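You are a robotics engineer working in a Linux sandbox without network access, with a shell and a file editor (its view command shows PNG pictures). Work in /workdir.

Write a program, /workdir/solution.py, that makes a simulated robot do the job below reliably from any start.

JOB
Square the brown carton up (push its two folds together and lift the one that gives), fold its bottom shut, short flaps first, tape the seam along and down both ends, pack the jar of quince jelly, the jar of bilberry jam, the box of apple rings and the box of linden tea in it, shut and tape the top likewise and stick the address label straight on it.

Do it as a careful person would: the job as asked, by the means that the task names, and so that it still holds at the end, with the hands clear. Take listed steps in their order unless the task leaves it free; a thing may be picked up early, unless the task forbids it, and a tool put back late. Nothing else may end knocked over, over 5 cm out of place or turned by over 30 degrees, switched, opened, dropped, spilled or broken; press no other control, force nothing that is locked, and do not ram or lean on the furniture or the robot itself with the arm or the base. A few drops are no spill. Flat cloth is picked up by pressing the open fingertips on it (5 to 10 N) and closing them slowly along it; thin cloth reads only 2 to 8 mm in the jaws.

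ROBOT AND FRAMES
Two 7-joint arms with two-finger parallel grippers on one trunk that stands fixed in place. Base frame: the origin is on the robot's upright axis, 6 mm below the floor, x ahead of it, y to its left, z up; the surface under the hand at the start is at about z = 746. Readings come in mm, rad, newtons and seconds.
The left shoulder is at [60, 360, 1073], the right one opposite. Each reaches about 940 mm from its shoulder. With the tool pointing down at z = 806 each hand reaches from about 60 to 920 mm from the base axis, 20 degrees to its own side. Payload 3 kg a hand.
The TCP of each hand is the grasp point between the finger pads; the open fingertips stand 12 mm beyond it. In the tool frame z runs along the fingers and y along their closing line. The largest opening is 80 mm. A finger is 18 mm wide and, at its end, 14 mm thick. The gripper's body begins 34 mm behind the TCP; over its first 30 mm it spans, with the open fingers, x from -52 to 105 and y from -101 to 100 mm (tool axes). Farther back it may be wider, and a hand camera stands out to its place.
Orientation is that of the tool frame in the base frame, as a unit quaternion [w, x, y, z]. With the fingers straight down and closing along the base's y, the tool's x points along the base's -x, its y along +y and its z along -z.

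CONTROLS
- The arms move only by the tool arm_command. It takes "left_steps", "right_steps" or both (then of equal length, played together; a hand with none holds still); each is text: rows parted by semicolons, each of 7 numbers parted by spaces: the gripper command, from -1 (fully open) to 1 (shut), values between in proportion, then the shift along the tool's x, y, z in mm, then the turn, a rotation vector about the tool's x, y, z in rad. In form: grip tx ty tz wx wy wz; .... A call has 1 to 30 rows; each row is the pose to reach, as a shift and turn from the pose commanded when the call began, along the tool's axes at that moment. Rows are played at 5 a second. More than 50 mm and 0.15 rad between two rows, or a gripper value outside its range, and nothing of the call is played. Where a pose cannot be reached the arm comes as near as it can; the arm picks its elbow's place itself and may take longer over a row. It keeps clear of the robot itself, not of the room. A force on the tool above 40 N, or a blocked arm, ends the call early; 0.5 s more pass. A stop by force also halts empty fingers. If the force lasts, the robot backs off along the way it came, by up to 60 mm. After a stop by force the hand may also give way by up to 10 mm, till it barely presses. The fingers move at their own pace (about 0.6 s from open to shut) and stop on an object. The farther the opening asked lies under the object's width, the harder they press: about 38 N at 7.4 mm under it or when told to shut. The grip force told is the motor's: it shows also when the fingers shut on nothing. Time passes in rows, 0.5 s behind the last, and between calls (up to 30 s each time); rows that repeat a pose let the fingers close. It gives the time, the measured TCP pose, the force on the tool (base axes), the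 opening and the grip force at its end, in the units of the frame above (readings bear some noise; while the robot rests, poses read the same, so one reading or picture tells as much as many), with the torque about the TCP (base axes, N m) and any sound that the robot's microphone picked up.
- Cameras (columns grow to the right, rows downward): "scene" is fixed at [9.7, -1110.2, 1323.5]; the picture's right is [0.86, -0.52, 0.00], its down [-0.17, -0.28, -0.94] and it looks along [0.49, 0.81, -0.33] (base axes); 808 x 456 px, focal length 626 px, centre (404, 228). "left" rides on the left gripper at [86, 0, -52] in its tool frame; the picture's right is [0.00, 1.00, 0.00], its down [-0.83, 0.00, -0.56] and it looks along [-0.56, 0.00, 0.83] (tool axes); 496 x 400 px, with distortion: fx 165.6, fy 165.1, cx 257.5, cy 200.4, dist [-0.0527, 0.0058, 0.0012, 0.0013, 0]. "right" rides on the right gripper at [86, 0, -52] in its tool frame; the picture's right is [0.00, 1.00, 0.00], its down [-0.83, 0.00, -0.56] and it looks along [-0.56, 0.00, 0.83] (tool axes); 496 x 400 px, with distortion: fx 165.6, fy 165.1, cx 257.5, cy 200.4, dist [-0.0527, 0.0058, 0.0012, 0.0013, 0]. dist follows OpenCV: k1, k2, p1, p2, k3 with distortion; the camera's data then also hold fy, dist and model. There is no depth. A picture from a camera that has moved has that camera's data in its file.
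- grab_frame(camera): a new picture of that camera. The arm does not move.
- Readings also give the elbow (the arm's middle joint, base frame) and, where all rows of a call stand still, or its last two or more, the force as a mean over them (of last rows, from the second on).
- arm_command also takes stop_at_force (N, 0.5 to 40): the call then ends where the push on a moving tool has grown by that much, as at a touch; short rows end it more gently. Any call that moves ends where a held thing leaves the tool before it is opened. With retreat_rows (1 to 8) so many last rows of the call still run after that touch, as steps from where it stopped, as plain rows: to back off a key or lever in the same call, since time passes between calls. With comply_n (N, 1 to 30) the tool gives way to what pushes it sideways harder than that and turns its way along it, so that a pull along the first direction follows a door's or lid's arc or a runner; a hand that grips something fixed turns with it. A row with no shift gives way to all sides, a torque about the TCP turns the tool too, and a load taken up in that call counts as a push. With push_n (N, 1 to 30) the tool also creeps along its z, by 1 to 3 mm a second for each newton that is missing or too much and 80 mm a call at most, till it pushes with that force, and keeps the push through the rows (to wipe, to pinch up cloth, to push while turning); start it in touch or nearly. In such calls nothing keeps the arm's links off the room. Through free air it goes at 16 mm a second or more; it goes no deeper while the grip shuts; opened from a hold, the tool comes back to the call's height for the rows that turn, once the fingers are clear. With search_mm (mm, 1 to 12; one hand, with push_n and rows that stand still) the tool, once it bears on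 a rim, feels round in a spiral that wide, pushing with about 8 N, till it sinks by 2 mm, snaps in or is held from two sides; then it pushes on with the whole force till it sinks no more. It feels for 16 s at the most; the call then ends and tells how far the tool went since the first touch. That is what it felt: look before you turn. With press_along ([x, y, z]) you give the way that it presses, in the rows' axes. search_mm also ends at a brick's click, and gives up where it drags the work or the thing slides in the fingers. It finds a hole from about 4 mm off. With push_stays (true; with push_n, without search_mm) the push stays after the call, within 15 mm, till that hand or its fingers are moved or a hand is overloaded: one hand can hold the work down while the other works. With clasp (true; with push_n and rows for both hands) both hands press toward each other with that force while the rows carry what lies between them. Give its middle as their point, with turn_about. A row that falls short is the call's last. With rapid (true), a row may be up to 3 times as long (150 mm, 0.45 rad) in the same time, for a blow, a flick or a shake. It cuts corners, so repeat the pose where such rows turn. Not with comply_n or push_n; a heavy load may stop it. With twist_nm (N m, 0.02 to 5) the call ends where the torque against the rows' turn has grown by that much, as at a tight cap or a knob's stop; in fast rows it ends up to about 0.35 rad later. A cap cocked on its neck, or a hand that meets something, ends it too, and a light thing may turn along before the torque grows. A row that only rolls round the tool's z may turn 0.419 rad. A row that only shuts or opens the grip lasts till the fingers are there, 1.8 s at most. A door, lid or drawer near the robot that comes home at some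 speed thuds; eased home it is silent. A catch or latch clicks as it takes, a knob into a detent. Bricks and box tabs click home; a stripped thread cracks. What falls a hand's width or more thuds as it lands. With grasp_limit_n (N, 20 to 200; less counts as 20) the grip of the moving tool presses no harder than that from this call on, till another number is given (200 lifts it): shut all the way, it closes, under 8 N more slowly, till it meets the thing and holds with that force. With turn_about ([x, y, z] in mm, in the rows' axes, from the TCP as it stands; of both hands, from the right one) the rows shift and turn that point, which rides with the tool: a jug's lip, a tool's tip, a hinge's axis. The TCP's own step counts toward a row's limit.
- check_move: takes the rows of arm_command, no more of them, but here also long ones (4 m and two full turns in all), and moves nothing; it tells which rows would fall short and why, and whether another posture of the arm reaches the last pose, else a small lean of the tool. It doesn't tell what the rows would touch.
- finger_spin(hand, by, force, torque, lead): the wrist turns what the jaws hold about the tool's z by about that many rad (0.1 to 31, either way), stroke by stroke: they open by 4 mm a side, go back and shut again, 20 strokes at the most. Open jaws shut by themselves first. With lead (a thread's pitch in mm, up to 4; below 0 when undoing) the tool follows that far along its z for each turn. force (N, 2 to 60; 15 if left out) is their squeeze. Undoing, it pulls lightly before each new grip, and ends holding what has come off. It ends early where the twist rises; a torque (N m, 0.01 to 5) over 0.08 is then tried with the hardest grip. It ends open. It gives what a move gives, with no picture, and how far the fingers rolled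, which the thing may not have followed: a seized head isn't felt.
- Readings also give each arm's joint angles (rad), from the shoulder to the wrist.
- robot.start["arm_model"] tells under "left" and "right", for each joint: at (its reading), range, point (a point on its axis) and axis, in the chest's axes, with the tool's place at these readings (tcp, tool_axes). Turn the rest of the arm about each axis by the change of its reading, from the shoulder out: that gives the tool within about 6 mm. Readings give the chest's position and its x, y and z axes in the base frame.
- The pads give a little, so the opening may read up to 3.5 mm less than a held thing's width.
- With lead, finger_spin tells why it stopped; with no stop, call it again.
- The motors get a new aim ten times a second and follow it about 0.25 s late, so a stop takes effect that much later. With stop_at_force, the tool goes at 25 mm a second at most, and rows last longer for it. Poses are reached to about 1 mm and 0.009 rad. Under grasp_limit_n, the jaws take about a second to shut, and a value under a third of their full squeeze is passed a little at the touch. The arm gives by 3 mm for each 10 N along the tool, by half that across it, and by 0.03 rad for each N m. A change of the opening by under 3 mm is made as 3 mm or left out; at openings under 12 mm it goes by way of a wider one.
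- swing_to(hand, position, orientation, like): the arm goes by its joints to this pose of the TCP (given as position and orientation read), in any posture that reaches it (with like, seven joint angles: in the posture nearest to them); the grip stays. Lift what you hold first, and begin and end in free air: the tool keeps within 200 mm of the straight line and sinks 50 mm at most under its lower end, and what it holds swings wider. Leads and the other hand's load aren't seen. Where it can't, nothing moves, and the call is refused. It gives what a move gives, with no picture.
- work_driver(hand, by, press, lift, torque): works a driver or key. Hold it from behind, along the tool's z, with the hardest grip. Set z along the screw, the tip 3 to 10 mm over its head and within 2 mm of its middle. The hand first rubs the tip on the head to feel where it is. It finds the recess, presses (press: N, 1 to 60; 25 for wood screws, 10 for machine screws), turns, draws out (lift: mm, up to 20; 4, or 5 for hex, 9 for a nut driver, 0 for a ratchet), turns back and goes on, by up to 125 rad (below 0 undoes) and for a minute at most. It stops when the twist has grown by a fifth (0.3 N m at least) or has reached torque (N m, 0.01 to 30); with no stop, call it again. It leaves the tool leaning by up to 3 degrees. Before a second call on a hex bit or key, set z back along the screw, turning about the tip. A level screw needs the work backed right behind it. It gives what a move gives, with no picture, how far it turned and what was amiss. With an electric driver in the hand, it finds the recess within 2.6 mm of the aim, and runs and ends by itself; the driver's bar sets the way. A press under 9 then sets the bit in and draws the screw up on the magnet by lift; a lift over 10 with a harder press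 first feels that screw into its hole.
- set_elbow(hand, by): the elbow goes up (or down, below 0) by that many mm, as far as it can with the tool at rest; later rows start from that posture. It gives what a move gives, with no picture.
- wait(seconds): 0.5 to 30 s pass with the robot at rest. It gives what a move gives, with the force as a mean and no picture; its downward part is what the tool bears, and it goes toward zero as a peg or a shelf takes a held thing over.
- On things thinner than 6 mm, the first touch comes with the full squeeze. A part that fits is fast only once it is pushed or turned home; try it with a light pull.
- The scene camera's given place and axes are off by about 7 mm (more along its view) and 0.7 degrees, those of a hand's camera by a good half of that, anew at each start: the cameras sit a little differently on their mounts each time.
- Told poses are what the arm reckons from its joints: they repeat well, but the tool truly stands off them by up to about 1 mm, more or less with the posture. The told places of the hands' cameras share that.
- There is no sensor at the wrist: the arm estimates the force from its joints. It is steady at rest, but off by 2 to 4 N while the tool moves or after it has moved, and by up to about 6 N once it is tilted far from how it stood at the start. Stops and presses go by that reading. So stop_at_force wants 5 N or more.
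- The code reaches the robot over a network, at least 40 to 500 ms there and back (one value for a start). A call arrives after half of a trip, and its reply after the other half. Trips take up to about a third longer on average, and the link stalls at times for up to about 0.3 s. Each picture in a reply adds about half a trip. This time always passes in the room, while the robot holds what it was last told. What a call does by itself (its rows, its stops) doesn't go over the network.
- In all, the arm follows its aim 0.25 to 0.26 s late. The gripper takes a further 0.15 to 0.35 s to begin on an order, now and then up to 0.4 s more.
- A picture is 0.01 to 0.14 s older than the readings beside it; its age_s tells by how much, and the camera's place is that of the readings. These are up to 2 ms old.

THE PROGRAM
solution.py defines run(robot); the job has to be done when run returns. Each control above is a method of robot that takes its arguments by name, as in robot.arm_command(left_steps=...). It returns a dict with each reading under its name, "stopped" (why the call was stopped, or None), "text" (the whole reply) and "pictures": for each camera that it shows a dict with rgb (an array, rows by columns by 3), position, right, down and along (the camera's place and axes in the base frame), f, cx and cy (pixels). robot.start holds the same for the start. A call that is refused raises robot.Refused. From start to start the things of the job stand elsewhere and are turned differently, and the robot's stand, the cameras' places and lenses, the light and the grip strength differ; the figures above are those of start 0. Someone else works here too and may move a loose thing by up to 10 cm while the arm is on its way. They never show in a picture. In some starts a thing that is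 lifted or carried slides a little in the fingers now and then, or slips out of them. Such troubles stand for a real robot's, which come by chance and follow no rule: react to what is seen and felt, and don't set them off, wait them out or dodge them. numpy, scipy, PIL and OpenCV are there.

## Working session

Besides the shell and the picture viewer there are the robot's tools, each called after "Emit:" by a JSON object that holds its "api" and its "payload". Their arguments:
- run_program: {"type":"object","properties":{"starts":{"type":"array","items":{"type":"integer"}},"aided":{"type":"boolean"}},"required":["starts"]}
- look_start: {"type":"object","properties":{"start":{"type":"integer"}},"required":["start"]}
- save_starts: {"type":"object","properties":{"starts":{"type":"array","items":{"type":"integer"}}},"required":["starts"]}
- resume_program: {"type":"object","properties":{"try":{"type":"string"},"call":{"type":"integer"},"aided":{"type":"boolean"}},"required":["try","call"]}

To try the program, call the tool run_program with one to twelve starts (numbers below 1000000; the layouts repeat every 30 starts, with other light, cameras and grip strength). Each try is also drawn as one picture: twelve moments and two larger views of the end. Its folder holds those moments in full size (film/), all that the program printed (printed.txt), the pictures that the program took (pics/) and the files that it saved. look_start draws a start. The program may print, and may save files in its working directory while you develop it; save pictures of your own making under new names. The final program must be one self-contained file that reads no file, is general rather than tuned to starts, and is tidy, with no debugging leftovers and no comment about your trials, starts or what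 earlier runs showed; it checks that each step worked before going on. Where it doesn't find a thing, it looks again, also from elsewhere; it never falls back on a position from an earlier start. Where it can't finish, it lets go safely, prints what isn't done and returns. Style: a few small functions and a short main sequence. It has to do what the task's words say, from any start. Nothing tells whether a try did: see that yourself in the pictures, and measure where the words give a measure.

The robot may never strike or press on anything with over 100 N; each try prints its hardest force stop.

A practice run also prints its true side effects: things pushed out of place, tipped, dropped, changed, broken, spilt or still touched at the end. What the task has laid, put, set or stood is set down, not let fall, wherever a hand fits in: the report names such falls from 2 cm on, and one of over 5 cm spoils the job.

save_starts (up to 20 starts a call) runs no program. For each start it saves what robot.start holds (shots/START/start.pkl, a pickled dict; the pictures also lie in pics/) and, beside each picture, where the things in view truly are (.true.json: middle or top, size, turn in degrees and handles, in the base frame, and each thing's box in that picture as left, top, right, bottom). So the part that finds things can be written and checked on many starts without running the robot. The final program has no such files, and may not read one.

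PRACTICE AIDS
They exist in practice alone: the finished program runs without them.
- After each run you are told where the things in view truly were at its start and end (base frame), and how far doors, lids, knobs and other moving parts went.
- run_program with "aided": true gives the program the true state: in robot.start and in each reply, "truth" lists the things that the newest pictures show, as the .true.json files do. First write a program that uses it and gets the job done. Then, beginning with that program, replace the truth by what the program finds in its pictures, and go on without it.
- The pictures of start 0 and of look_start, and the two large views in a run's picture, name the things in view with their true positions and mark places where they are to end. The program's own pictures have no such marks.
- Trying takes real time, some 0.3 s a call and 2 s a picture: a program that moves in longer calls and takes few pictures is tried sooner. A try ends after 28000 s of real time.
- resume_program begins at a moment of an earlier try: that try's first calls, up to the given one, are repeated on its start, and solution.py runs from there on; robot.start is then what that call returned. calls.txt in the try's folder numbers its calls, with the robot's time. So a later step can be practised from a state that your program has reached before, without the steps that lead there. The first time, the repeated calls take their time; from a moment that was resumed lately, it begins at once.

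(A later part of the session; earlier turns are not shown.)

Emit:
{"api": "run_program", "payload": {"starts": [57,89,74,88,94,95,96,97,98,99,100,101], "aided": true}}

```text
start 57: the program ran to its end; ended at 1358 s after 652 calls; force stops 0; side effects: none; picture: runs/094_start57/film.png
truly, at the start (base frame, mm): jar of quince jelly middle [572.0, 381.0, 776.0], turned 12.0 degrees; brown carton inside top [616.0, 38.0, 834.0], turned -91.0 degrees; jar of bilberry jam middle [439.0, -158.0, 776.0], turned 94.0 degrees; box of apple rings middle [740.0, -323.0, 765.0], turned -144.0 degrees; box of linden tea middle [469.0, 52.0, 763.0], turned 103.0 degrees; address label middle [769.0, 268.0, 820.0], turned -133.0 degrees; brown carton back bottom flap middle [563.0, -131.0, 757.0], turned to 0.0 degrees (shut 90.0, open 0.0); brown carton right bottom flap middle [566.0, -166.0, 750.0], turned to -0.0 degrees (shut 90.0, open 0.0); brown carton back wall middle [657.0, -133.0, 757.0], turned to 178.0 degrees (shut 90.0, open 0.0); brown carton right wall middle [656.0, -168.0, 750.0], turned to 2.0 degrees (shut 90.0, open 0.0); brown carton right top flap middle [746.0, -170.0, 750.0], turned to -0.0 degrees (shut 90.0, open 0.0); brown carton back top flap middle [751.0, -135.0, 757.0], turned to 0.0 degrees (shut 90.0, open 0.0); brown carton left bottom flap middle [572.0, 74.0, 754.0], turned to 0.0 degrees (shut 90.0, open 0.0); brown carton front bottom flap middle [567.0, 39.0, 747.0], turned to 0.0 degrees (shut 90.0, open 0.0); brown carton left wall middle [662.0, 72.0, 754.0], turned to 2.0 degrees (shut 90.0, open 0.0); label feeder middle [788.0, 251.0, 783.0], turned -133.0 degrees
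truly, at the end (base frame, mm): brown carton middle [559.0, 84.0, 797.0], turned 1.0 degrees; address label middle [555.0, 37.0, 850.0], turned -89.0 degrees; brown carton back top flap middle [567.0, -46.0, 848.0], turned to 89.9 degrees (shut 90.0, open 0.0); brown carton front top flap middle [559.0, 41.0, 848.0], turned to 90.0 degrees (shut 90.0, open 0.0); brown carton back wall middle [568.0, -90.0, 798.0], turned to 92.3 degrees (shut 90.0, open 0.0); brown carton left top flap middle [485.0, -3.0, 844.0], turned to 89.7 degrees (shut 90.0, open 0.0); brown carton left wall middle [442.0, -5.0, 798.0], turned to 87.7 degrees (shut 90.0, open 0.0); brown carton back bottom flap middle [567.0, -46.0, 747.0], turned to 90.0 degrees (shut 90.0, open 0.0); blue tape gun middle [657.0, -511.0, 774.0], turned 10.0 degrees; label feeder middle [788.0, 251.0, 783.0], turned -133.0 degrees
truly, parts that move: brown carton back bottom flap turns from 90 (shut) to 0 (open) degrees: 0 at the start, -1.5 to 90.3 on the way, 90 at the end; brown carton right bottom flap turns from 90 (shut) to 0 (open) degrees: -0 at the start, -0 to 90.4 on the way, 89.7 at the end; brown carton back wall turns from 90 (shut) to 0 (open) degrees: 178 at the start, 84.9 to 178 on the way, 92.3 at the end; brown carton right wall turns from 90 (shut) to 0 (open) degrees: 2 at the start, 2 to 95.1 on the way, 87.7 at the end; brown carton right top flap turns from 90 (shut) to 0 (open) degrees: -0 at the start, -0 to 92.6 on the way, 89.7 at the end; brown carton back top flap turns from 90 (shut) to 0 (open) degrees: 0 at the start, -0.1 to 90.3 on the way, 89.9 at the end; brown carton left bottom flap turns from 90 (shut) to 0 (open) degrees: 0 at the start, 0 to 90 on the way, 89.7 at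 the end; brown carton front bottom flap turns from 90 (shut) to 0 (open) degrees: 0 at the start, -2.1 to 90.3 on the way, 90 at the end

start 89: the program ran to its end; ended at 1266 s after 639 calls; force stops 0; side effects: none; picture: runs/094_start89/film.png
truly, at the start (base frame, mm): jar of quince jelly middle [781.0, 180.0, 768.0], turned -47.0 degrees; brown carton inside top [504.0, 88.0, 826.0], turned -100.0 degrees; jar of bilberry jam middle [763.0, -151.0, 768.0], turned 106.0 degrees; box of apple rings middle [460.0, -288.0, 757.0], turned -100.0 degrees; box of linden tea middle [525.0, 306.0, 755.0], turned 132.0 degrees; address label middle [806.0, 325.0, 812.0], turned -112.0 degrees; brown carton right top flap middle [599.0, -138.0, 742.0], turned to -0.0 degrees (shut 90.0, open 0.0); brown carton back top flap middle [609.0, -104.0, 749.0], turned to 0.0 degrees (shut 90.0, open 0.0); blue tape gun middle [675.0, -396.0, 766.0], turned 4.0 degrees; brown carton right wall middle [511.0, -122.0, 742.0], turned to 2.0 degrees (shut 90.0, open 0.0); brown carton back wall middle [517.0, -87.0, 749.0], turned to 178.0 degrees (shut 90.0, open 0.0); brown carton left bottom flap middle [465.0, 131.0, 746.0], turned to 0.0 degrees (shut 90.0, open 0.0); brown carton left wall middle [554.0, 115.0, 746.0], turned to 2.0 degrees (shut 90.0, open 0.0); brown carton front bottom flap middle [455.0, 97.0, 739.0], turned to 0.0 degrees (shut 90.0, open 0.0); leaflet middle [948.0, -39.0, 870.0], turned -97.0 degrees; brown carton right bottom flap middle [422.0, -105.0, 742.0], turned to -0.0 degrees (shut 90.0, open 0.0)
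truly, at the end (base frame, mm): brown carton middle [539.0, 88.0, 790.0], turned 0.0 degrees; address label middle [536.0, 45.0, 842.0], turned -91.0 degrees; brown carton front top flap middle [539.0, 45.0, 840.0], turned to 89.9 degrees (shut 90.0, open 0.0); brown carton back top flap middle [545.0, -42.0, 840.0], turned to 89.9 degrees (shut 90.0, open 0.0); brown carton back wall middle [545.0, -85.0, 790.0], turned to 92.3 degrees (shut 90.0, open 0.0); brown carton left top flap middle [463.0, 4.0, 837.0], turned to 89.7 degrees (shut 90.0, open 0.0); blue tape gun middle [682.0, -395.0, 766.0], turned 4.0 degrees; brown carton left wall middle [420.0, 2.0, 790.0], turned to 87.7 degrees (shut 90.0, open 0.0); brown carton back bottom flap middle [545.0, -42.0, 739.0], turned to 90.0 degrees (shut 90.0, open 0.0); brown carton right wall middle [664.0, 1.0, 790.0], turned to 87.7 degrees (shut 90.0, open 0.0)
truly, parts that move: brown carton right top flap turns from 90 (shut) to 0 (open) degrees: -0 at the start, -0 to 92.2 on the way, 89.7 at the end; brown carton back top flap turns from 90 (shut) to 0 (open) degrees: 0 at the start, 0 to 90.3 on the way, 89.9 at the end; brown carton right wall turns from 90 (shut) to 0 (open) degrees: 2 at the start, 2 to 94.7 on the way, 87.7 at the end; brown carton back wall turns from 90 (shut) to 0 (open) degrees: 178 at the start, 85.3 to 178 on the way, 92.3 at the end; brown carton left bottom flap turns from 90 (shut) to 0 (open) degrees: 0 at the start, 0 to 90 on the way, 89.7 at the end; brown carton left wall turns from 90 (shut) to 0 (open) degrees: 2 at the start, 2 to 94.7 on the way, 87.7 at the end; brown carton front bottom flap turns from 90 (shut) to 0 (open) degrees: 0 at the start, -2.4 to 90.3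 on the way, 90 at the end; brown carton right bottom flap turns from 90 (shut) to 0 (open) degrees: -0 at the start, -0 to 93.4 on the way, 89.7 at the end

start 74: the program ran to its end; ended at 1425 s after 648 calls; force stops 2, the hardest at 49 N; side effects: none; picture: runs/094_start74/film.png
truly, at the start (base frame, mm): brown carton middle [433.0, 77.0, 733.0], turned -91.0 degrees; jar of quince jelly middle [694.0, 51.0, 762.0], turned -164.0 degrees; brown carton inside top [389.0, 78.0, 819.0], turned -91.0 degrees; jar of bilberry jam middle [546.0, -272.0, 762.0], turned 86.0 degrees; box of apple rings middle [349.0, -289.0, 751.0], turned 153.0 degrees; box of linden tea middle [582.0, 356.0, 749.0], turned 70.0 degrees; address label middle [747.0, 255.0, 806.0], turned -60.0 degrees; brown carton right top flap middle [519.0, -130.0, 736.0], turned to -0.0 degrees (shut 90.0, open 0.0); brown carton back top flap middle [523.0, -95.0, 742.0], turned to 0.0 degrees (shut 90.0, open 0.0); brown carton right wall middle [429.0, -128.0, 736.0], turned to 2.0 degrees (shut 90.0, open 0.0); brown carton back wall middle [430.0, -93.0, 742.0], turned to 178.0 degrees (shut 90.0, open 0.0); brown carton left wall middle [434.0, 112.0, 740.0], turned to 2.0 degrees (shut 90.0, open 0.0); brown carton left top flap middle [524.0, 110.0, 740.0], turned to 0.0 degrees (shut 90.0, open 0.0); brown carton left bottom flap middle [344.0, 114.0, 740.0], turned to 0.0 degrees (shut 90.0, open 0.0); blue tape gun middle [508.0, -455.0, 760.0], turned -15.0 degrees; brown carton front top flap middle [527.0, 75.0, 733.0], turned to 0.0 degrees (shut 90.0, open 0.0)
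truly, at the end (base frame, mm): brown carton middle [509.0, 91.0, 783.0], turned -1.0 degrees; address label middle [513.0, 48.0, 836.0], turned -91.0 degrees; brown carton front top flap middle [509.0, 48.0, 834.0], turned to 89.9 degrees (shut 90.0, open 0.0); brown carton back top flap middle [514.0, -39.0, 835.0], turned to 89.8 degrees (shut 90.0, open 0.0); brown carton back wall middle [513.0, -82.0, 784.0], turned to 92.3 degrees (shut 90.0, open 0.0); blue tape gun middle [517.0, -455.0, 760.0], turned -14.0 degrees; brown carton left top flap middle [432.0, 8.0, 831.0], turned to 89.7 degrees (shut 90.0, open 0.0); brown carton right top flap middle [590.0, 2.0, 831.0], turned to 89.7 degrees (shut 90.0, open 0.0); brown carton left wall middle [389.0, 6.0, 784.0], turned to 87.7 degrees (shut 90.0, open 0.0); brown carton back bottom flap middle [514.0, -40.0, 733.0], turned to 89.7 degrees (shut 90.0, open 0.0); label feeder middle [769.0, 268.0, 768.0], turned -60.0 degrees; brown carton right wall middle [633.0, 2.0, 784.0], turned to 87.7 degrees (shut 90.0, open 0.0)
truly, parts that move: brown carton right top flap turns from 90 (shut) to 0 (open) degrees: -0 at the start, -0 to 92.9 on the way, 89.7 at the end; brown carton back top flap turns from 90 (shut) to 0 (open) degrees: 0 at the start, -0.2 to 90.3 on the way, 89.8 at the end; brown carton right wall turns from 90 (shut) to 0 (open) degrees: 2 at the start, 2 to 94.5 on the way, 87.7 at the end; brown carton back wall turns from 90 (shut) to 0 (open) degrees: 178 at the start, 85.5 to 178 on the way, 92.3 at the end; brown carton left wall turns from 90 (shut) to 0 (open) degrees: 2 at the start, 2 to 94.5 on the way, 87.7 at the end; brown carton left top flap turns from 90 (shut) to 0 (open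) degrees: 0 at the start, -0.6 to 90 on the way, 89.7 at the end; brown carton left bottom flap turns from 90 (shut) to 0 (open) degrees: 0 at the start, 0 to 90 on the way, 89.7 at the end; brown carton front top flap turns from 90 (shut) to 0 (open) degrees: 0 at the start, 0 to 90.3 on the way, 89.9 at the end

start 88: the program ran to its end; ended at 1250 s after 608 calls; force stops 0; side effects: none; picture: runs/094_start88/film.png
truly, at the start (base frame, mm): jar of quince jelly middle [324.0, 390.0, 767.0], turned -41.0 degrees; brown carton inside top [481.0, 112.0, 825.0], turned -120.0 degrees; jar of bilberry jam middle [474.0, -291.0, 767.0], turned -93.0 degrees; box of apple rings middle [351.0, -273.0, 756.0], turned -68.0 degrees; box of linden tea middle [340.0, 213.0, 754.0], turned -103.0 degrees; address label middle [580.0, 324.0, 812.0], turned -101.0 degrees; leaflet middle [785.0, -63.0, 869.0], turned -105.0 degrees; label feeder middle [605.0, 319.0, 774.0], turned -101.0 degrees; brown carton back top flap middle [515.0, -104.0, 748.0], turned to 0.0 degrees (shut 90.0, open 0.0); brown carton front top flap middle [601.0, 42.0, 738.0], turned to 0.0 degrees (shut 90.0, open 0.0); brown carton left top flap middle [615.0, 74.0, 745.0], turned to 0.0 degrees (shut 90.0, open 0.0); brown carton left bottom flap middle [460.0, 165.0, 745.0], turned to 0.0 degrees (shut 90.0, open 0.0); brown carton back wall middle [434.0, -57.0, 748.0], turned to 178.0 degrees (shut 90.0, open 0.0); brown carton left wall middle [538.0, 120.0, 745.0], turned to 2.0 degrees (shut 90.0, open 0.0); brown carton front bottom flap middle [439.0, 137.0, 738.0], turned to 0.0 degrees (shut 90.0, open 0.0)
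truly, at the end (base frame, mm): brown carton middle [436.0, 87.0, 789.0], turned 0.0 degrees; address label middle [441.0, 44.0, 842.0], turned -89.0 degrees; label feeder middle [605.0, 319.0, 774.0], turned -101.0 degrees; brown carton front top flap middle [436.0, 44.0, 840.0], turned to 89.7 degrees (shut 90.0, open 0.0); brown carton back top flap middle [443.0, -43.0, 840.0], turned to 89.6 degrees (shut 90.0, open 0.0); brown carton back wall middle [444.0, -86.0, 789.0], turned to 92.3 degrees (shut 90.0, open 0.0); blue tape gun middle [487.0, -463.0, 765.0], turned -22.0 degrees; brown carton right top flap middle [519.0, -1.0, 836.0], turned to 89.7 degrees (shut 90.0, open 0.0); brown carton left top flap middle [361.0, 2.0, 836.0], turned to 89.7 degrees (shut 90.0, open 0.0); brown carton right wall middle [562.0, 1.0, 789.0], turned to 87.7 degrees (shut 90.0, open 0.0); brown carton left wall middle [318.0, 0.0, 789.0], turned to 87.7 degrees (shut 90.0, open 0.0)
truly, parts that move: brown carton back top flap turns from 90 (shut) to 0 (open) degrees: 0 at the start, -0.3 to 90.3 on the way, 89.6 at the end; brown carton front top flap turns from 90 (shut) to 0 (open) degrees: 0 at the start, -0.2 to 90.3 on the way, 89.7 at the end; brown carton left top flap turns from 90 (shut) to 0 (open) degrees: 0 at the start, 0 to 90.6 on the way, 89.7 at the end; brown carton left bottom flap turns from 90 (shut) to 0 (open) degrees: 0 at the start, 0 to 90 on the way, 89.7 at the end; brown carton back wall turns from 90 (shut) to 0 (open) degrees: 178 at the start, 84.9 to 178 on the way, 92.3 at the end; brown carton left wall turns from 90 (shut) to 0 (open) degrees: 2 at the start, 2 to 95.1 on the way, 87.7 at the end; brown carton front bottom flap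 turns from 90 (shut) to 0 (open) degrees: 0 at the start, -2.5 to 90.3 on the way, 90 at the end; brown carton back bottom flap turns from 90 (shut) to 0 (open) degrees: 0 at the start, -1.5 to 90.3 on the way, 90 at the end

start 94: the program ran to its end; ended at 1339 s after 594 calls; force stops 0; side effects: none; picture: runs/094_start94/film.png
truly, at the start (base frame, mm): brown carton middle [398.0, 49.0, 746.0], turned -78.0 degrees; jar of quince jelly middle [387.0, 241.0, 775.0], turned 167.0 degrees; brown carton inside top [355.0, 40.0, 833.0], turned -78.0 degrees; jar of bilberry jam middle [532.0, -302.0, 775.0], turned -124.0 degrees; box of apple rings middle [408.0, -340.0, 764.0], turned -149.0 degrees; box of linden tea middle [516.0, 335.0, 762.0], turned 95.0 degrees; address label middle [673.0, 248.0, 819.0], turned -59.0 degrees; leaflet middle [762.0, -103.0, 877.0], turned -73.0 degrees; brown carton left top flap middle [479.0, 103.0, 753.0], turned to 0.0 degrees (shut 90.0, open 0.0); brown carton left wall middle [391.0, 84.0, 753.0], turned to 2.0 degrees (shut 90.0, open 0.0); brown carton front top flap middle [490.0, 69.0, 746.0], turned to 0.0 degrees (shut 90.0, open 0.0); label feeder middle [695.0, 261.0, 782.0], turned -59.0 degrees; brown carton right top flap middle [529.0, -132.0, 749.0], turned to -0.0 degrees (shut 90.0, open 0.0); brown carton back top flap middle [526.0, -97.0, 756.0], turned to 0.0 degrees (shut 90.0, open 0.0); brown carton left bottom flap middle [303.0, 65.0, 753.0], turned to 0.0 degrees (shut 90.0, open 0.0); brown carton right wall middle [442.0, -151.0, 749.0], turned to 2.0 degrees (shut 90.0, open 0.0)
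truly, at the end (base frame, mm): brown carton middle [449.0, 78.0, 797.0], turned 0.0 degrees; address label middle [456.0, 34.0, 849.0], turned -91.0 degrees; brown carton back top flap middle [456.0, -52.0, 847.0], turned to 90.1 degrees (shut 90.0, open 0.0); brown carton back wall middle [456.0, -95.0, 797.0], turned to 92.3 degrees (shut 90.0, open 0.0); brown carton front top flap middle [450.0, 35.0, 847.0], turned to 90.1 degrees (shut 90.0, open 0.0); brown carton right top flap middle [532.0, -10.0, 844.0], turned to 89.9 degrees (shut 90.0, open 0.0); blue tape gun middle [513.0, -502.0, 773.0], turned 17.0 degrees; label feeder middle [695.0, 261.0, 782.0], turned -59.0 degrees; brown carton left top flap middle [374.0, -7.0, 844.0], turned to 89.9 degrees (shut 90.0, open 0.0); brown carton back bottom flap middle [456.0, -52.0, 746.0], turned to 90.0 degrees (shut 90.0, open 0.0); brown carton right wall middle [575.0, -8.0, 797.0], turned to 87.7 degrees (shut 90.0, open 0.0); brown carton left wall middle [331.0, -9.0, 797.0], turned to 87.7 degrees (shut 90.0, open 0.0); leaflet middle [762.0, -103.0, 877.0], turned -73.0 degrees
truly, parts that move: brown carton left top flap turns from 90 (shut) to 0 (open) degrees: 0 at the start, 0 to 91.9 on the way, 89.9 at the end; brown carton left wall turns from 90 (shut) to 0 (open) degrees: 2 at the start, 2 to 94.6 on the way, 87.7 at the end; brown carton front top flap turns from 90 (shut) to 0 (open) degrees: 0 at the start, -0.1 to 90.3 on the way, 90.1 at the end; brown carton right top flap turns from 90 (shut) to 0 (open) degrees: -0 at the start, -0 to 92 on the way, 89.9 at the end; brown carton back top flap turns from 90 (shut) to 0 (open) degrees: 0 at the start, -0.6 to 90.3 on the way, 90.1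 at the end; brown carton left bottom flap turns from 90 (shut) to 0 (open) degrees: 0 at the start, 0 to 90 on the way, 89.7 at the end; brown carton right wall turns from 90 (shut) to 0 (open) degrees: 2 at the start, 2 to 94.6 on the way, 87.7 at the end; brown carton back wall turns from 90 (shut) to 0 (open) degrees: 178 at the start, 85.4 to 178 on the way, 92.3 at the end

start 95: the program ran to its end; ended at 1159 s after 565 calls; force stops 0; side effects: none; picture: runs/094_start95/film.png
truly, at the start (base frame, mm): brown carton middle [556.0, 138.0, 735.0], turned -88.0 degrees; jar of quince jelly middle [427.0, 408.0, 764.0], turned 179.0 degrees; brown carton inside top [511.0, 136.0, 822.0], turned -88.0 degrees; jar of bilberry jam middle [736.0, -221.0, 764.0], turned 68.0 degrees; box of apple rings middle [432.0, -239.0, 753.0], turned -98.0 degrees; box of linden tea middle [600.0, 367.0, 751.0], turned 173.0 degrees; address label middle [751.0, 377.0, 808.0], turned -59.0 degrees; brown carton back bottom flap middle [469.0, -35.0, 745.0], turned to 0.0 degrees (shut 90.0, open 0.0); brown carton right bottom flap middle [475.0, -70.0, 738.0], turned to -0.0 degrees (shut 90.0, open 0.0); brown carton back wall middle [563.0, -31.0, 745.0], turned to 178.0 degrees (shut 90.0, open 0.0); brown carton right wall middle [565.0, -67.0, 738.0], turned to 2.0 degrees (shut 90.0, open 0.0); brown carton back top flap middle [657.0, -27.0, 745.0], turned to 0.0 degrees (shut 90.0, open 0.0); brown carton right top flap middle [654.0, -63.0, 738.0], turned to -0.0 degrees (shut 90.0, open 0.0); brown carton front bottom flap middle [462.0, 134.0, 735.0], turned to 0.0 degrees (shut 90.0, open 0.0); brown carton left bottom flap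 middle [464.0, 170.0, 742.0], turned to 0.0 degrees (shut 90.0, open 0.0); brown carton left wall middle [554.0, 173.0, 742.0], turned to 2.0 degrees (shut 90.0, open 0.0)
truly, at the end (base frame, mm): brown carton middle [519.0, 88.0, 786.0], turned 0.0 degrees; address label middle [518.0, 43.0, 838.0], turned -90.0 degrees; brown carton front top flap middle [519.0, 45.0, 836.0], turned to 90.0 degrees (shut 90.0, open 0.0); brown carton back top flap middle [526.0, -42.0, 836.0], turned to 89.9 degrees (shut 90.0, open 0.0); brown carton back wall middle [526.0, -85.0, 786.0], turned to 92.3 degrees (shut 90.0, open 0.0); brown carton left top flap middle [444.0, 3.0, 833.0], turned to 89.7 degrees (shut 90.0, open 0.0); blue tape gun middle [674.0, -370.0, 762.0], turned 12.0 degrees; brown carton right top flap middle [601.0, 0.0, 833.0], turned to 89.7 degrees (shut 90.0, open 0.0); brown carton left wall middle [401.0, 1.0, 786.0], turned to 87.7 degrees (shut 90.0, open 0.0); brown carton back bottom flap middle [526.0, -42.0, 735.0], turned to 90.0 degrees (shut 90.0, open 0.0); label feeder middle [773.0, 390.0, 771.0], turned -59.0 degrees
truly, parts that move: brown carton back bottom flap turns from 90 (shut) to 0 (open) degrees: 0 at the start, -1.5 to 90.3 on the way, 90 at the end; brown carton right bottom flap turns from 90 (shut) to 0 (open) degrees: -0 at the start, -0 to 93.4 on the way, 89.7 at the end; brown carton back wall turns from 90 (shut) to 0 (open) degrees: 178 at the start, 85.5 to 178 on the way, 92.3 at the end; brown carton right wall turns from 90 (shut) to 0 (open) degrees: 2 at the start, 2 to 94.5 on the way, 87.7 at the end; brown carton back top flap turns from 90 (shut) to 0 (open) degrees: 0 at the start, -0.4 to 90.3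 on the way, 89.9 at the end; brown carton right top flap turns from 90 (shut) to 0 (open) degrees: -0 at the start, -0 to 93 on the way, 89.7 at the end; brown carton front bottom flap turns from 90 (shut) to 0 (open) degrees: 0 at the start, -2 to 90.3 on the way, 90 at the end; brown carton left bottom flap turns from 90 (shut) to 0 (open) degrees: 0 at the start, 0 to 90 on the way, 89.7 at the end

start 96: the program ran to its end; ended at 1462 s after 655 calls; force stops 0; side effects: none; picture: runs/094_start96/film.png
truly, at the start (base frame, mm): jar of quince jelly middle [439.0, 267.0, 767.0], turned 25.0 degrees; brown carton inside top [545.0, 99.0, 825.0], turned -120.0 degrees; jar of bilberry jam middle [546.0, -266.0, 767.0], turned -114.0 degrees; box of apple rings middle [431.0, -262.0, 756.0], turned 78.0 degrees; box of linden tea middle [645.0, 291.0, 754.0], turned 177.0 degrees; address label middle [730.0, 309.0, 812.0], turned -85.0 degrees; brown carton back wall middle [499.0, -70.0, 748.0], turned to 178.0 degrees (shut 90.0, open 0.0); brown carton back top flap middle [580.0, -117.0, 748.0], turned to 0.0 degrees (shut 90.0, open 0.0); brown carton right wall middle [481.0, -101.0, 741.0], turned to 2.0 degrees (shut 90.0, open 0.0); brown carton right top flap middle [559.0, -146.0, 741.0], turned to -0.0 degrees (shut 90.0, open 0.0); brown carton back bottom flap middle [418.0, -24.0, 748.0], turned to 0.0 degrees (shut 90.0, open 0.0); brown carton right bottom flap middle [404.0, -56.0, 741.0], turned to -0.0 degrees (shut 90.0, open 0.0); brown carton left bottom flap middle [523.0, 152.0, 745.0], turned to 0.0 degrees (shut 90.0, open 0.0); brown carton front top flap middle [665.0, 30.0, 738.0], turned to 0.0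 degrees (shut 90.0, open 0.0); brown carton front bottom flap middle [502.0, 124.0, 738.0], turned to 0.0 degrees (shut 90.0, open 0.0); brown carton left wall middle [601.0, 107.0, 745.0], turned to 2.0 degrees (shut 90.0, open 0.0)
truly, at the end (base frame, mm): brown carton middle [509.0, 89.0, 789.0], turned -1.0 degrees; address label middle [507.0, 45.0, 842.0], turned -91.0 degrees; brown carton front top flap middle [508.0, 46.0, 840.0], turned to 90.0 degrees (shut 90.0, open 0.0); brown carton back top flap middle [514.0, -41.0, 840.0], turned to 89.9 degrees (shut 90.0, open 0.0); brown carton back wall middle [513.0, -84.0, 789.0], turned to 92.3 degrees (shut 90.0, open 0.0); brown carton left top flap middle [432.0, 5.0, 836.0], turned to 89.7 degrees (shut 90.0, open 0.0); blue tape gun middle [624.0, -443.0, 765.0], turned 17.0 degrees; brown carton right top flap middle [590.0, 0.0, 836.0], turned to 89.7 degrees (shut 90.0, open 0.0); brown carton left wall middle [389.0, 4.0, 789.0], turned to 87.7 degrees (shut 90.0, open 0.0); label feeder middle [756.0, 311.0, 774.0], turned -85.0 degrees; brown carton back bottom flap middle [514.0, -41.0, 738.0], turned to 90.0 degrees (shut 90.0, open 0.0)
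truly, parts that move: brown carton back wall turns from 90 (shut) to 0 (open) degrees: 178 at the start, 85.4 to 178 on the way, 92.3 at the end; brown carton back top flap turns from 90 (shut) to 0 (open) degrees: 0 at the start, -0.3 to 90.3 on the way, 89.9 at the end; brown carton right wall turns from 90 (shut) to 0 (open) degrees: 2 at the start, 2 to 94.6 on the way, 87.7 at the end; brown carton right top flap turns from 90 (shut) to 0 (open) degrees: -0 at the start, -0 to 92.3 on the way, 89.7 at the end; brown carton back bottom flap turns from 90 (shut) to 0 (open) degrees: 0 at the start, -1.5 to 90.3 on the way, 90 at the end; brown carton right bottom flap turns from 90 (shut) to 0 (open) degrees: -0 at the start, -0 to 91.4 on the way, 89.7 at the end; brown carton left bottom flap turns from 90 (shut) to 0 (open) degrees: 0 at the start, 0 to 90 on the way, 89.7 at the end; brown carton front top flap turns from 90 (shut) to 0 (open) degrees: 0 at the start, 0 to 90.3 on the way, 90 at the end

start 97: the program ran to its end; ended at 1428 s after 662 calls; force stops 0; side effects: none; picture: runs/094_start97/film.png
truly, at the start (base frame, mm): brown carton middle [505.0, 158.0, 744.0], turned -113.0 degrees; jar of quince jelly middle [555.0, 483.0, 773.0], turned -58.0 degrees; brown carton inside top [464.0, 176.0, 831.0], turned -113.0 degrees; jar of bilberry jam middle [623.0, -196.0, 773.0], turned 139.0 degrees; box of apple rings middle [490.0, -212.0, 762.0], turned -133.0 degrees; box of linden tea middle [508.0, 382.0, 760.0], turned -77.0 degrees; address label middle [686.0, 355.0, 817.0], turned -83.0 degrees; brown carton back top flap middle [524.0, -35.0, 754.0], turned to 0.0 degrees (shut 90.0, open 0.0); brown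 carton right top flap middle [507.0, -66.0, 747.0], turned to -0.0 degrees (shut 90.0, open 0.0); brown carton back wall middle [438.0, 2.0, 754.0], turned to 178.0 degrees (shut 90.0, open 0.0); brown carton right wall middle [424.0, -31.0, 747.0], turned to 2.0 degrees (shut 90.0, open 0.0); brown carton back bottom flap middle [351.0, 39.0, 754.0], turned to 0.0 degrees (shut 90.0, open 0.0); brown carton right bottom flap middle [341.0, 5.0, 747.0], turned to -0.0 degrees (shut 90.0, open 0.0); label feeder middle [712.0, 359.0, 780.0], turned -83.0 degrees; brown carton front top flap middle [591.0, 121.0, 744.0], turned to 0.0 degrees (shut 90.0, open 0.0); brown carton left top flap middle [601.0, 155.0, 751.0], turned to 0.0 degrees (shut 90.0, open 0.0)
truly, at the end (base frame, mm): brown carton middle [510.0, 89.0, 794.0], turned 0.0 degrees; address label middle [515.0, 42.0, 847.0], turned -90.0 degrees; brown carton front top flap middle [510.0, 46.0, 845.0], turned to 89.7 degrees (shut 90.0, open 0.0); blue tape gun middle [563.0, -384.0, 771.0], turned -17.0 degrees; brown carton back top flap middle [517.0, -42.0, 845.0], turned to 89.6 degrees (shut 90.0, open 0.0); brown carton back wall middle [517.0, -85.0, 795.0], turned to 92.3 degrees (shut 90.0, open 0.0); brown carton left top flap middle [434.0, 3.0, 841.0], turned to 89.7 degrees (shut 90.0, open 0.0); label feeder middle [712.0, 358.0, 780.0], turned -83.0 degrees; brown carton right top flap middle [592.0, 1.0, 841.0], turned to 89.7 degrees (shut 90.0, open 0.0); brown carton left wall middle [391.0, 1.0, 795.0], turned to 87.7 degrees (shut 90.0, open 0.0); brown carton back bottom flap middle [517.0, -42.0, 744.0], turned to 90.0 degrees (shut 90.0, open 0.0); brown carton right wall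 middle [635.0, 2.0, 795.0], turned to 87.7 degrees (shut 90.0, open 0.0)
truly, parts that move: brown carton back top flap turns from 90 (shut) to 0 (open) degrees: 0 at the start, -0.1 to 90.3 on the way, 89.6 at the end; brown carton right top flap turns from 90 (shut) to 0 (open) degrees: -0 at the start, -0 to 92.1 on the way, 89.7 at the end; brown carton back wall turns from 90 (shut) to 0 (open) degrees: 178 at the start, 84.9 to 178 on the way, 92.3 at the end; brown carton right wall turns from 90 (shut) to 0 (open) degrees: 2 at the start, 2 to 95.1 on the way, 87.7 at the end; brown carton back bottom flap turns from 90 (shut) to 0 (open) degrees: 0 at the start, -1.5 to 90.3 on the way, 90 at the end; brown carton right bottom flap turns from 90 (shut) to 0 (open) degrees: -0 at the start, -0 to 93.2 on the way, 89.7 at the end; brown carton front top flap turns from 90 (shut) to 0 (open) degrees: 0 at the start, 0 to 90.3 on the way, 89.7 at the end; brown carton left top flap turns from 90 (shut) to 0 (open) degrees: 0 at the start, 0 to 91.2 on the way, 89.7 at the end

start 98: the program ran to its end; ended at 1301 s after 609 calls; force stops 0; side effects: none; picture: runs/094_start98/film.png
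truly, at the start (base frame, mm): jar of quince jelly middle [574.0, 196.0, 767.0], turned 34.0 degrees; brown carton inside top [497.0, 32.0, 825.0], turned -109.0 degrees; jar of bilberry jam middle [449.0, -302.0, 767.0], turned -48.0 degrees; box of apple rings middle [363.0, -278.0, 756.0], turned -13.0 degrees; box of linden tea middle [517.0, 363.0, 754.0], turned -33.0 degrees; address label middle [703.0, 247.0, 811.0], turned -115.0 degrees; brown carton back top flap middle [573.0, -173.0, 748.0], turned to 0.0 degrees (shut 90.0, open 0.0); brown carton back wall middle [484.0, -143.0, 748.0], turned to 178.0 degrees (shut 90.0, open 0.0); brown carton right top flap middle [558.0, -205.0, 741.0], turned to -0.0 degrees (shut 90.0, open 0.0); brown carton right wall middle [473.0, -176.0, 741.0], turned to 2.0 degrees (shut 90.0, open 0.0); label feeder middle [727.0, 236.0, 774.0], turned -115.0 degrees; brown carton back bottom flap middle [396.0, -112.0, 748.0], turned to 0.0 degrees (shut 90.0, open 0.0); brown carton right bottom flap middle [388.0, -147.0, 741.0], turned to -0.0 degrees (shut 90.0, open 0.0); brown carton left wall middle [551.0, 51.0, 745.0], turned to 2.0 degrees (shut 90.0, open 0.0); brown carton left bottom flap middle [466.0, 80.0, 745.0], turned to 0.0 degrees (shut 90.0, open 0.0); brown carton front top flap middle [628.0, -12.0, 738.0], turned to 0.0 degrees (shut 90.0, open 0.0)
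truly, at the end (base frame, mm): brown carton middle [499.0, 89.0, 789.0], turned 0.0 degrees; address label middle [501.0, 43.0, 842.0], turned -90.0 degrees; brown carton front top flap middle [499.0, 46.0, 840.0], turned to 89.0 degrees (shut 90.0, open 0.0); brown carton back top flap middle [505.0, -41.0, 840.0], turned to 88.8 degrees (shut 90.0, open 0.0); brown carton back wall middle [505.0, -85.0, 789.0], turned to 92.3 degrees (shut 90.0, open 0.0); brown carton left top flap middle [423.0, 4.0, 836.0], turned to 89.7 degrees (shut 90.0, open 0.0); blue tape gun middle [536.0, -503.0, 765.0], turned 0.0 degrees; brown carton right top flap middle [581.0, 0.0, 836.0], turned to 89.7 degrees (shut 90.0, open 0.0); label feeder middle [727.0, 236.0, 774.0], turned -115.0 degrees; brown carton left wall middle [380.0, 3.0, 789.0], turned to 87.7 degrees (shut 90.0, open 0.0); brown carton back bottom flap middle [505.0, -41.0, 738.0], turned to 90.0 degrees (shut 90.0, open 0.0); brown carton right wall middle [624.0, 1.0, 789.0], turned to 87.7 degrees (shut 90.0, open 0.0)
truly, parts that move: brown carton back top flap turns from 90 (shut) to 0 (open) degrees: 0 at the start, 0 to 90.3 on the way, 88.8 at the end; brown carton back wall turns from 90 (shut) to 0 (open) degrees: 178 at the start, 88.8 to 178 on the way, 92.3 at the end; brown carton right top flap turns from 90 (shut) to 0 (open) degrees: -0 at the start, -0 to 92 on the way, 89.7 at the end; brown carton right wall turns from 90 (shut) to 0 (open) degrees: 2 at the start, 2 to 91.2 on the way, 87.7 at the end; brown carton back bottom flap turns from 90 (shut) to 0 (open) degrees: 0 at the start, -1.5 to 90.3 on the way, 90 at the end; brown carton right bottom flap turns from 90 (shut) to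 0 (open) degrees: -0 at the start, -0 to 90.9 on the way, 89.7 at the end; brown carton left wall turns from 90 (shut) to 0 (open) degrees: 2 at the start, 2 to 91.2 on the way, 87.7 at the end; brown carton left bottom flap turns from 90 (shut) to 0 (open) degrees: 0 at the start, 0 to 90 on the way, 89.7 at the end

start 99: the program ran to its end; ended at 1276 s after 675 calls; force stops 0; side effects: none; picture: runs/094_start99/film.png
truly, at the start (base frame, mm): brown carton middle [529.0, 36.0, 736.0], turned -102.0 degrees; jar of quince jelly middle [477.0, 304.0, 766.0], turned -99.0 degrees; brown carton inside top [485.0, 45.0, 823.0], turned -102.0 degrees; jar of bilberry jam middle [577.0, -345.0, 766.0], turned 135.0 degrees; box of apple rings middle [382.0, -324.0, 755.0], turned -116.0 degrees; box of linden tea middle [406.0, 286.0, 753.0], turned 172.0 degrees; address label middle [713.0, 178.0, 810.0], turned -92.0 degrees; brown carton back top flap middle [586.0, -150.0, 746.0], turned to 0.0 degrees (shut 90.0, open 0.0); brown carton right top flap middle [575.0, -183.0, 739.0], turned to -0.0 degrees (shut 90.0, open 0.0); leaflet middle [834.0, -161.0, 867.0], turned -110.0 degrees; brown carton back wall middle [494.0, -131.0, 746.0], turned to 178.0 degrees (shut 90.0, open 0.0); brown carton right wall middle [487.0, -165.0, 739.0], turned to 2.0 degrees (shut 90.0, open 0.0); brown carton front top flap middle [621.0, 16.0, 736.0], turned to 0.0 degrees (shut 90.0, open 0.0); brown carton left top flap middle [624.0, 52.0, 743.0], turned to 0.0 degrees (shut 90.0, open 0.0); brown carton back bottom flap middle [402.0, -112.0, 746.0], turned to 0.0 degrees (shut 90.0, open 0.0); label feeder middle [739.0, 177.0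, 772.0], turned -92.0 degrees
truly, at the end (base frame, mm): brown carton middle [496.0, 157.0, 787.0], turned 7.0 degrees; address label middle [713.0, 178.0, 810.0], turned -92.0 degrees; brown carton front top flap middle [501.0, 114.0, 838.0], turned to 90.0 degrees (shut 90.0, open 0.0); brown carton left top flap middle [431.0, 63.0, 834.0], turned to 89.7 degrees (shut 90.0, open 0.0); brown carton right top flap middle [588.0, 79.0, 834.0], turned to 89.7 degrees (shut 90.0, open 0.0); brown carton back top flap middle [518.0, 28.0, 838.0], turned to 90.0 degrees (shut 90.0, open 0.0); blue tape gun middle [496.0, -510.0, 780.0], turned 22.0 degrees; brown carton left wall middle [389.0, 56.0, 787.0], turned to 87.7 degrees (shut 90.0, open 0.0); brown carton back wall middle [524.0, -15.0, 787.0], turned to 92.3 degrees (shut 90.0, open 0.0); label feeder middle [739.0, 177.0, 772.0], turned -92.0 degrees
truly, parts that move: brown carton back top flap turns from 90 (shut) to 0 (open) degrees: 0 at the start, 0 to 90.3 on the way, 90 at the end; brown carton right top flap turns from 90 (shut) to 0 (open) degrees: -0 at the start, -0 to 92.9 on the way, 89.7 at the end; brown carton back wall turns from 90 (shut) to 0 (open) degrees: 178 at the start, 85.7 to 178 on the way, 92.3 at the end; brown carton right wall turns from 90 (shut) to 0 (open) degrees: 2 at the start, 2 to 94.3 on the way, 87.7 at the end; brown carton front top flap turns from 90 (shut) to 0 (open) degrees: 0 at the start, 0 to 90.3 on the way, 90 at the end; brown carton left top flap turns from 90 (shut) to 0 (open) degrees: 0 at the start, 0 to 91.9 on the way, 89.7 at the end; brown carton back bottom flap turns from 90 (shut) to 0 (open) degrees: 0 at the start, -1.5 to 90.3 on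 the way, 90 at the end; brown carton left wall turns from 90 (shut) to 0 (open) degrees: 2 at the start, 2 to 94.3 on the way, 87.7 at the end
FAILED tape_top

start 100: the program ran to its end; ended at 1217 s after 601 calls; force stops 0; side effects: none; picture: runs/094_start100/film.png
truly, at the start (base frame, mm): brown carton middle [577.0, -30.0, 737.0], turned -107.0 degrees; jar of quince jelly middle [412.0, 57.0, 767.0], turned -3.0 degrees; brown carton inside top [534.0, -18.0, 824.0], turned -107.0 degrees; jar of bilberry jam middle [666.0, -414.0, 767.0], turned -117.0 degrees; box of apple rings middle [519.0, -350.0, 756.0], turned 74.0 degrees; box of linden tea middle [611.0, 250.0, 754.0], turned 147.0 degrees; address label middle [738.0, 176.0, 811.0], turned -117.0 degrees; brown carton back wall middle [528.0, -193.0, 747.0], turned to 178.0 degrees (shut 90.0, open 0.0); brown carton right wall middle [518.0, -227.0, 740.0], turned to 2.0 degrees (shut 90.0, open 0.0); brown carton back bottom flap middle [438.0, -166.0, 747.0], turned to 0.0 degrees (shut 90.0, open 0.0); brown carton right bottom flap middle [432.0, -201.0, 740.0], turned to -0.0 degrees (shut 90.0, open 0.0); brown carton back top flap middle [618.0, -220.0, 747.0], turned to 0.0 degrees (shut 90.0, open 0.0); brown carton right top flap middle [604.0, -253.0, 740.0], turned to -0.0 degrees (shut 90.0, open 0.0); label feeder middle [761.0, 165.0, 773.0], turned -117.0 degrees; brown carton left bottom flap middle [501.0, 29.0, 744.0], turned to 0.0 degrees (shut 90.0, open 0.0); brown carton left wall middle [587.0, 3.0, 744.0], turned to 2.0 degrees (shut 90.0, open 0.0)
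truly, at the end (base frame, mm): brown carton middle [518.0, 79.0, 788.0], turned -1.0 degrees; address label middle [521.0, 33.0, 841.0], turned -92.0 degrees; brown carton back top flap middle [524.0, -51.0, 839.0], turned to 89.9 degrees (shut 90.0, open 0.0); brown carton back wall middle [523.0, -94.0, 788.0], turned to 92.3 degrees (shut 90.0, open 0.0); brown carton front top flap middle [518.0, 36.0, 839.0], turned to 90.0 degrees (shut 90.0, open 0.0); brown carton left top flap middle [442.0, -5.0, 835.0], turned to 89.7 degrees (shut 90.0, open 0.0); brown carton right top flap middle [599.0, -10.0, 835.0], turned to 89.7 degrees (shut 90.0, open 0.0); brown carton left wall middle [399.0, -7.0, 788.0], turned to 87.7 degrees (shut 90.0, open 0.0); brown carton back bottom flap middle [524.0, -51.0, 737.0], turned to 90.0 degrees (shut 90.0, open 0.0); brown carton front bottom flap middle [518.0, 36.0, 737.0], turned to 90.0 degrees (shut 90.0, open 0.0); brown carton right wall middle [643.0, -9.0, 788.0], turned to 87.7 degrees (shut 90.0, open 0.0); label feeder middle [761.0, 165.0, 773.0], turned -117.0 degrees; blue tape gun middle [556.0, -586.0, 765.0], turned -11.0 degrees
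truly, parts that move: brown carton back wall turns from 90 (shut) to 0 (open) degrees: 178 at the start, 85.4 to 178 on the way, 92.3 at the end; brown carton right wall turns from 90 (shut) to 0 (open) degrees: 2 at the start, 2 to 94.6 on the way, 87.7 at the end; brown carton back bottom flap turns from 90 (shut) to 0 (open) degrees: 0 at the start, -1.5 to 90.3 on the way, 90 at the end; brown carton right bottom flap turns from 90 (shut) to 0 (open) degrees: -0 at the start, -0 to 93.8 on the way, 89.7 at the end; brown carton back top flap turns from 90 (shut) to 0 (open) degrees: 0 at the start, 0 to 90.3 on the way, 89.9 at the end; brown carton right top flap turns from 90 (shut) to 0 (open) degrees: -0 at the start, -0 to 93.5 on the way, 89.7 at the end; brown carton left bottom flap turns from 90 (shut) to 0 (open) degrees: 0 at the start, 0 to 90 on the way, 89.7 at the end; brown carton left wall turns from 90 (shut) to 0 (open) degrees: 2 at the start, 2 to 94.6 on the way, 87.7 at the end

start 101: the program ran to its end; ended at 1453 s after 650 calls; force stops 0; side effects: none; picture: runs/094_start101/film.png
truly, at the start (base frame, mm): brown carton middle [419.0, 82.0, 748.0], turned -72.0 degrees; jar of quince jelly middle [496.0, 444.0, 777.0], turned -140.0 degrees; brown carton inside top [377.0, 68.0, 835.0], turned -72.0 degrees; jar of bilberry jam middle [517.0, -237.0, 777.0], turned 124.0 degrees; box of apple rings middle [301.0, -245.0, 766.0], turned -163.0 degrees; box of linden tea middle [595.0, 205.0, 764.0], turned 125.0 degrees; address label middle [726.0, 256.0, 821.0], turned -112.0 degrees; leaflet middle [740.0, -95.0, 879.0], turned -93.0 degrees; brown carton back top flap middle [562.0, -50.0,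 758.0], turned to 0.0 degrees (shut 90.0, open 0.0); label feeder middle [750.0, 246.0, 784.0], turned -112.0 degrees; brown carton back wall middle [472.0, -79.0, 758.0], turned to 178.0 degrees (shut 90.0, open 0.0); brown carton right wall middle [483.0, -112.0, 751.0], turned to 2.0 degrees (shut 90.0, open 0.0); brown carton left top flap middle [494.0, 144.0, 755.0], turned to 0.0 degrees (shut 90.0, open 0.0); brown carton front top flap middle [508.0, 112.0, 748.0], turned to 0.0 degrees (shut 90.0, open 0.0); brown carton right bottom flap middle [398.0, -140.0, 751.0], turned to -0.0 degrees (shut 90.0, open 0.0); brown carton back bottom flap middle [383.0, -108.0, 758.0], turned to 0.0 degrees (shut 90.0, open 0.0)
truly, at the end (base frame, mm): brown carton middle [468.0, 88.0, 799.0], turned 0.0 degrees; address label middle [474.0, 44.0, 851.0], turned -89.0 degrees; blue tape gun middle [532.0, -403.0, 775.0], turned -5.0 degrees; brown carton front top flap middle [469.0, 44.0, 849.0], turned to 90.0 degrees (shut 90.0, open 0.0); brown carton back top flap middle [476.0, -43.0, 849.0], turned to 89.9 degrees (shut 90.0, open 0.0); brown carton back wall middle [476.0, -86.0, 799.0], turned to 92.3 degrees (shut 90.0, open 0.0); brown carton left top flap middle [393.0, 2.0, 846.0], turned to 89.7 degrees (shut 90.0, open 0.0); brown carton right top flap middle [551.0, 0.0, 846.0], turned to 89.7 degrees (shut 90.0, open 0.0); label feeder middle [750.0, 247.0, 784.0], turned -112.0 degrees; leaflet middle [740.0, -95.0, 879.0], turned -93.0 degrees; brown carton back bottom flap middle [476.0, -43.0, 748.0], turned to 90.0 degrees (shut 90.0, open 0.0); brown carton left wall middle [350.0, 0.0, 799.0], turned to 87.7 degrees (shut 90.0, open 0.0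); brown carton right wall middle [594.0, 1.0, 799.0], turned to 87.7 degrees (shut 90.0, open 0.0)
truly, parts that move: brown carton back top flap turns from 90 (shut) to 0 (open) degrees: 0 at the start, -0.8 to 90.3 on the way, 89.9 at the end; brown carton back wall turns from 90 (shut) to 0 (open) degrees: 178 at the start, 85.3 to 178 on the way, 92.3 at the end; brown carton right wall turns from 90 (shut) to 0 (open) degrees: 2 at the start, 2 to 94.7 on the way, 87.7 at the end; brown carton left top flap turns from 90 (shut) to 0 (open) degrees: 0 at the start, 0 to 91.5 on the way, 89.7 at the end; brown carton front top flap turns from 90 (shut) to 0 (open) degrees: 0 at the start, -0.1 to 90.3 on the way, 90 at the end; brown carton right bottom flap turns from 90 (shut) to 0 (open) degrees: -0 at the start, -0 to 92.2 on the way, 89.7 at the end; brown carton back bottom flap turns from 90 (shut) to 0 (open) degrees: 0 at the start, -1.5 to 90.3 on the way, 90 at the end; brown carton left wall turns from 90 (shut) to 0 (open) degrees: 2 at the start, 2 to 94.7 on the way, 87.7 at the end
```

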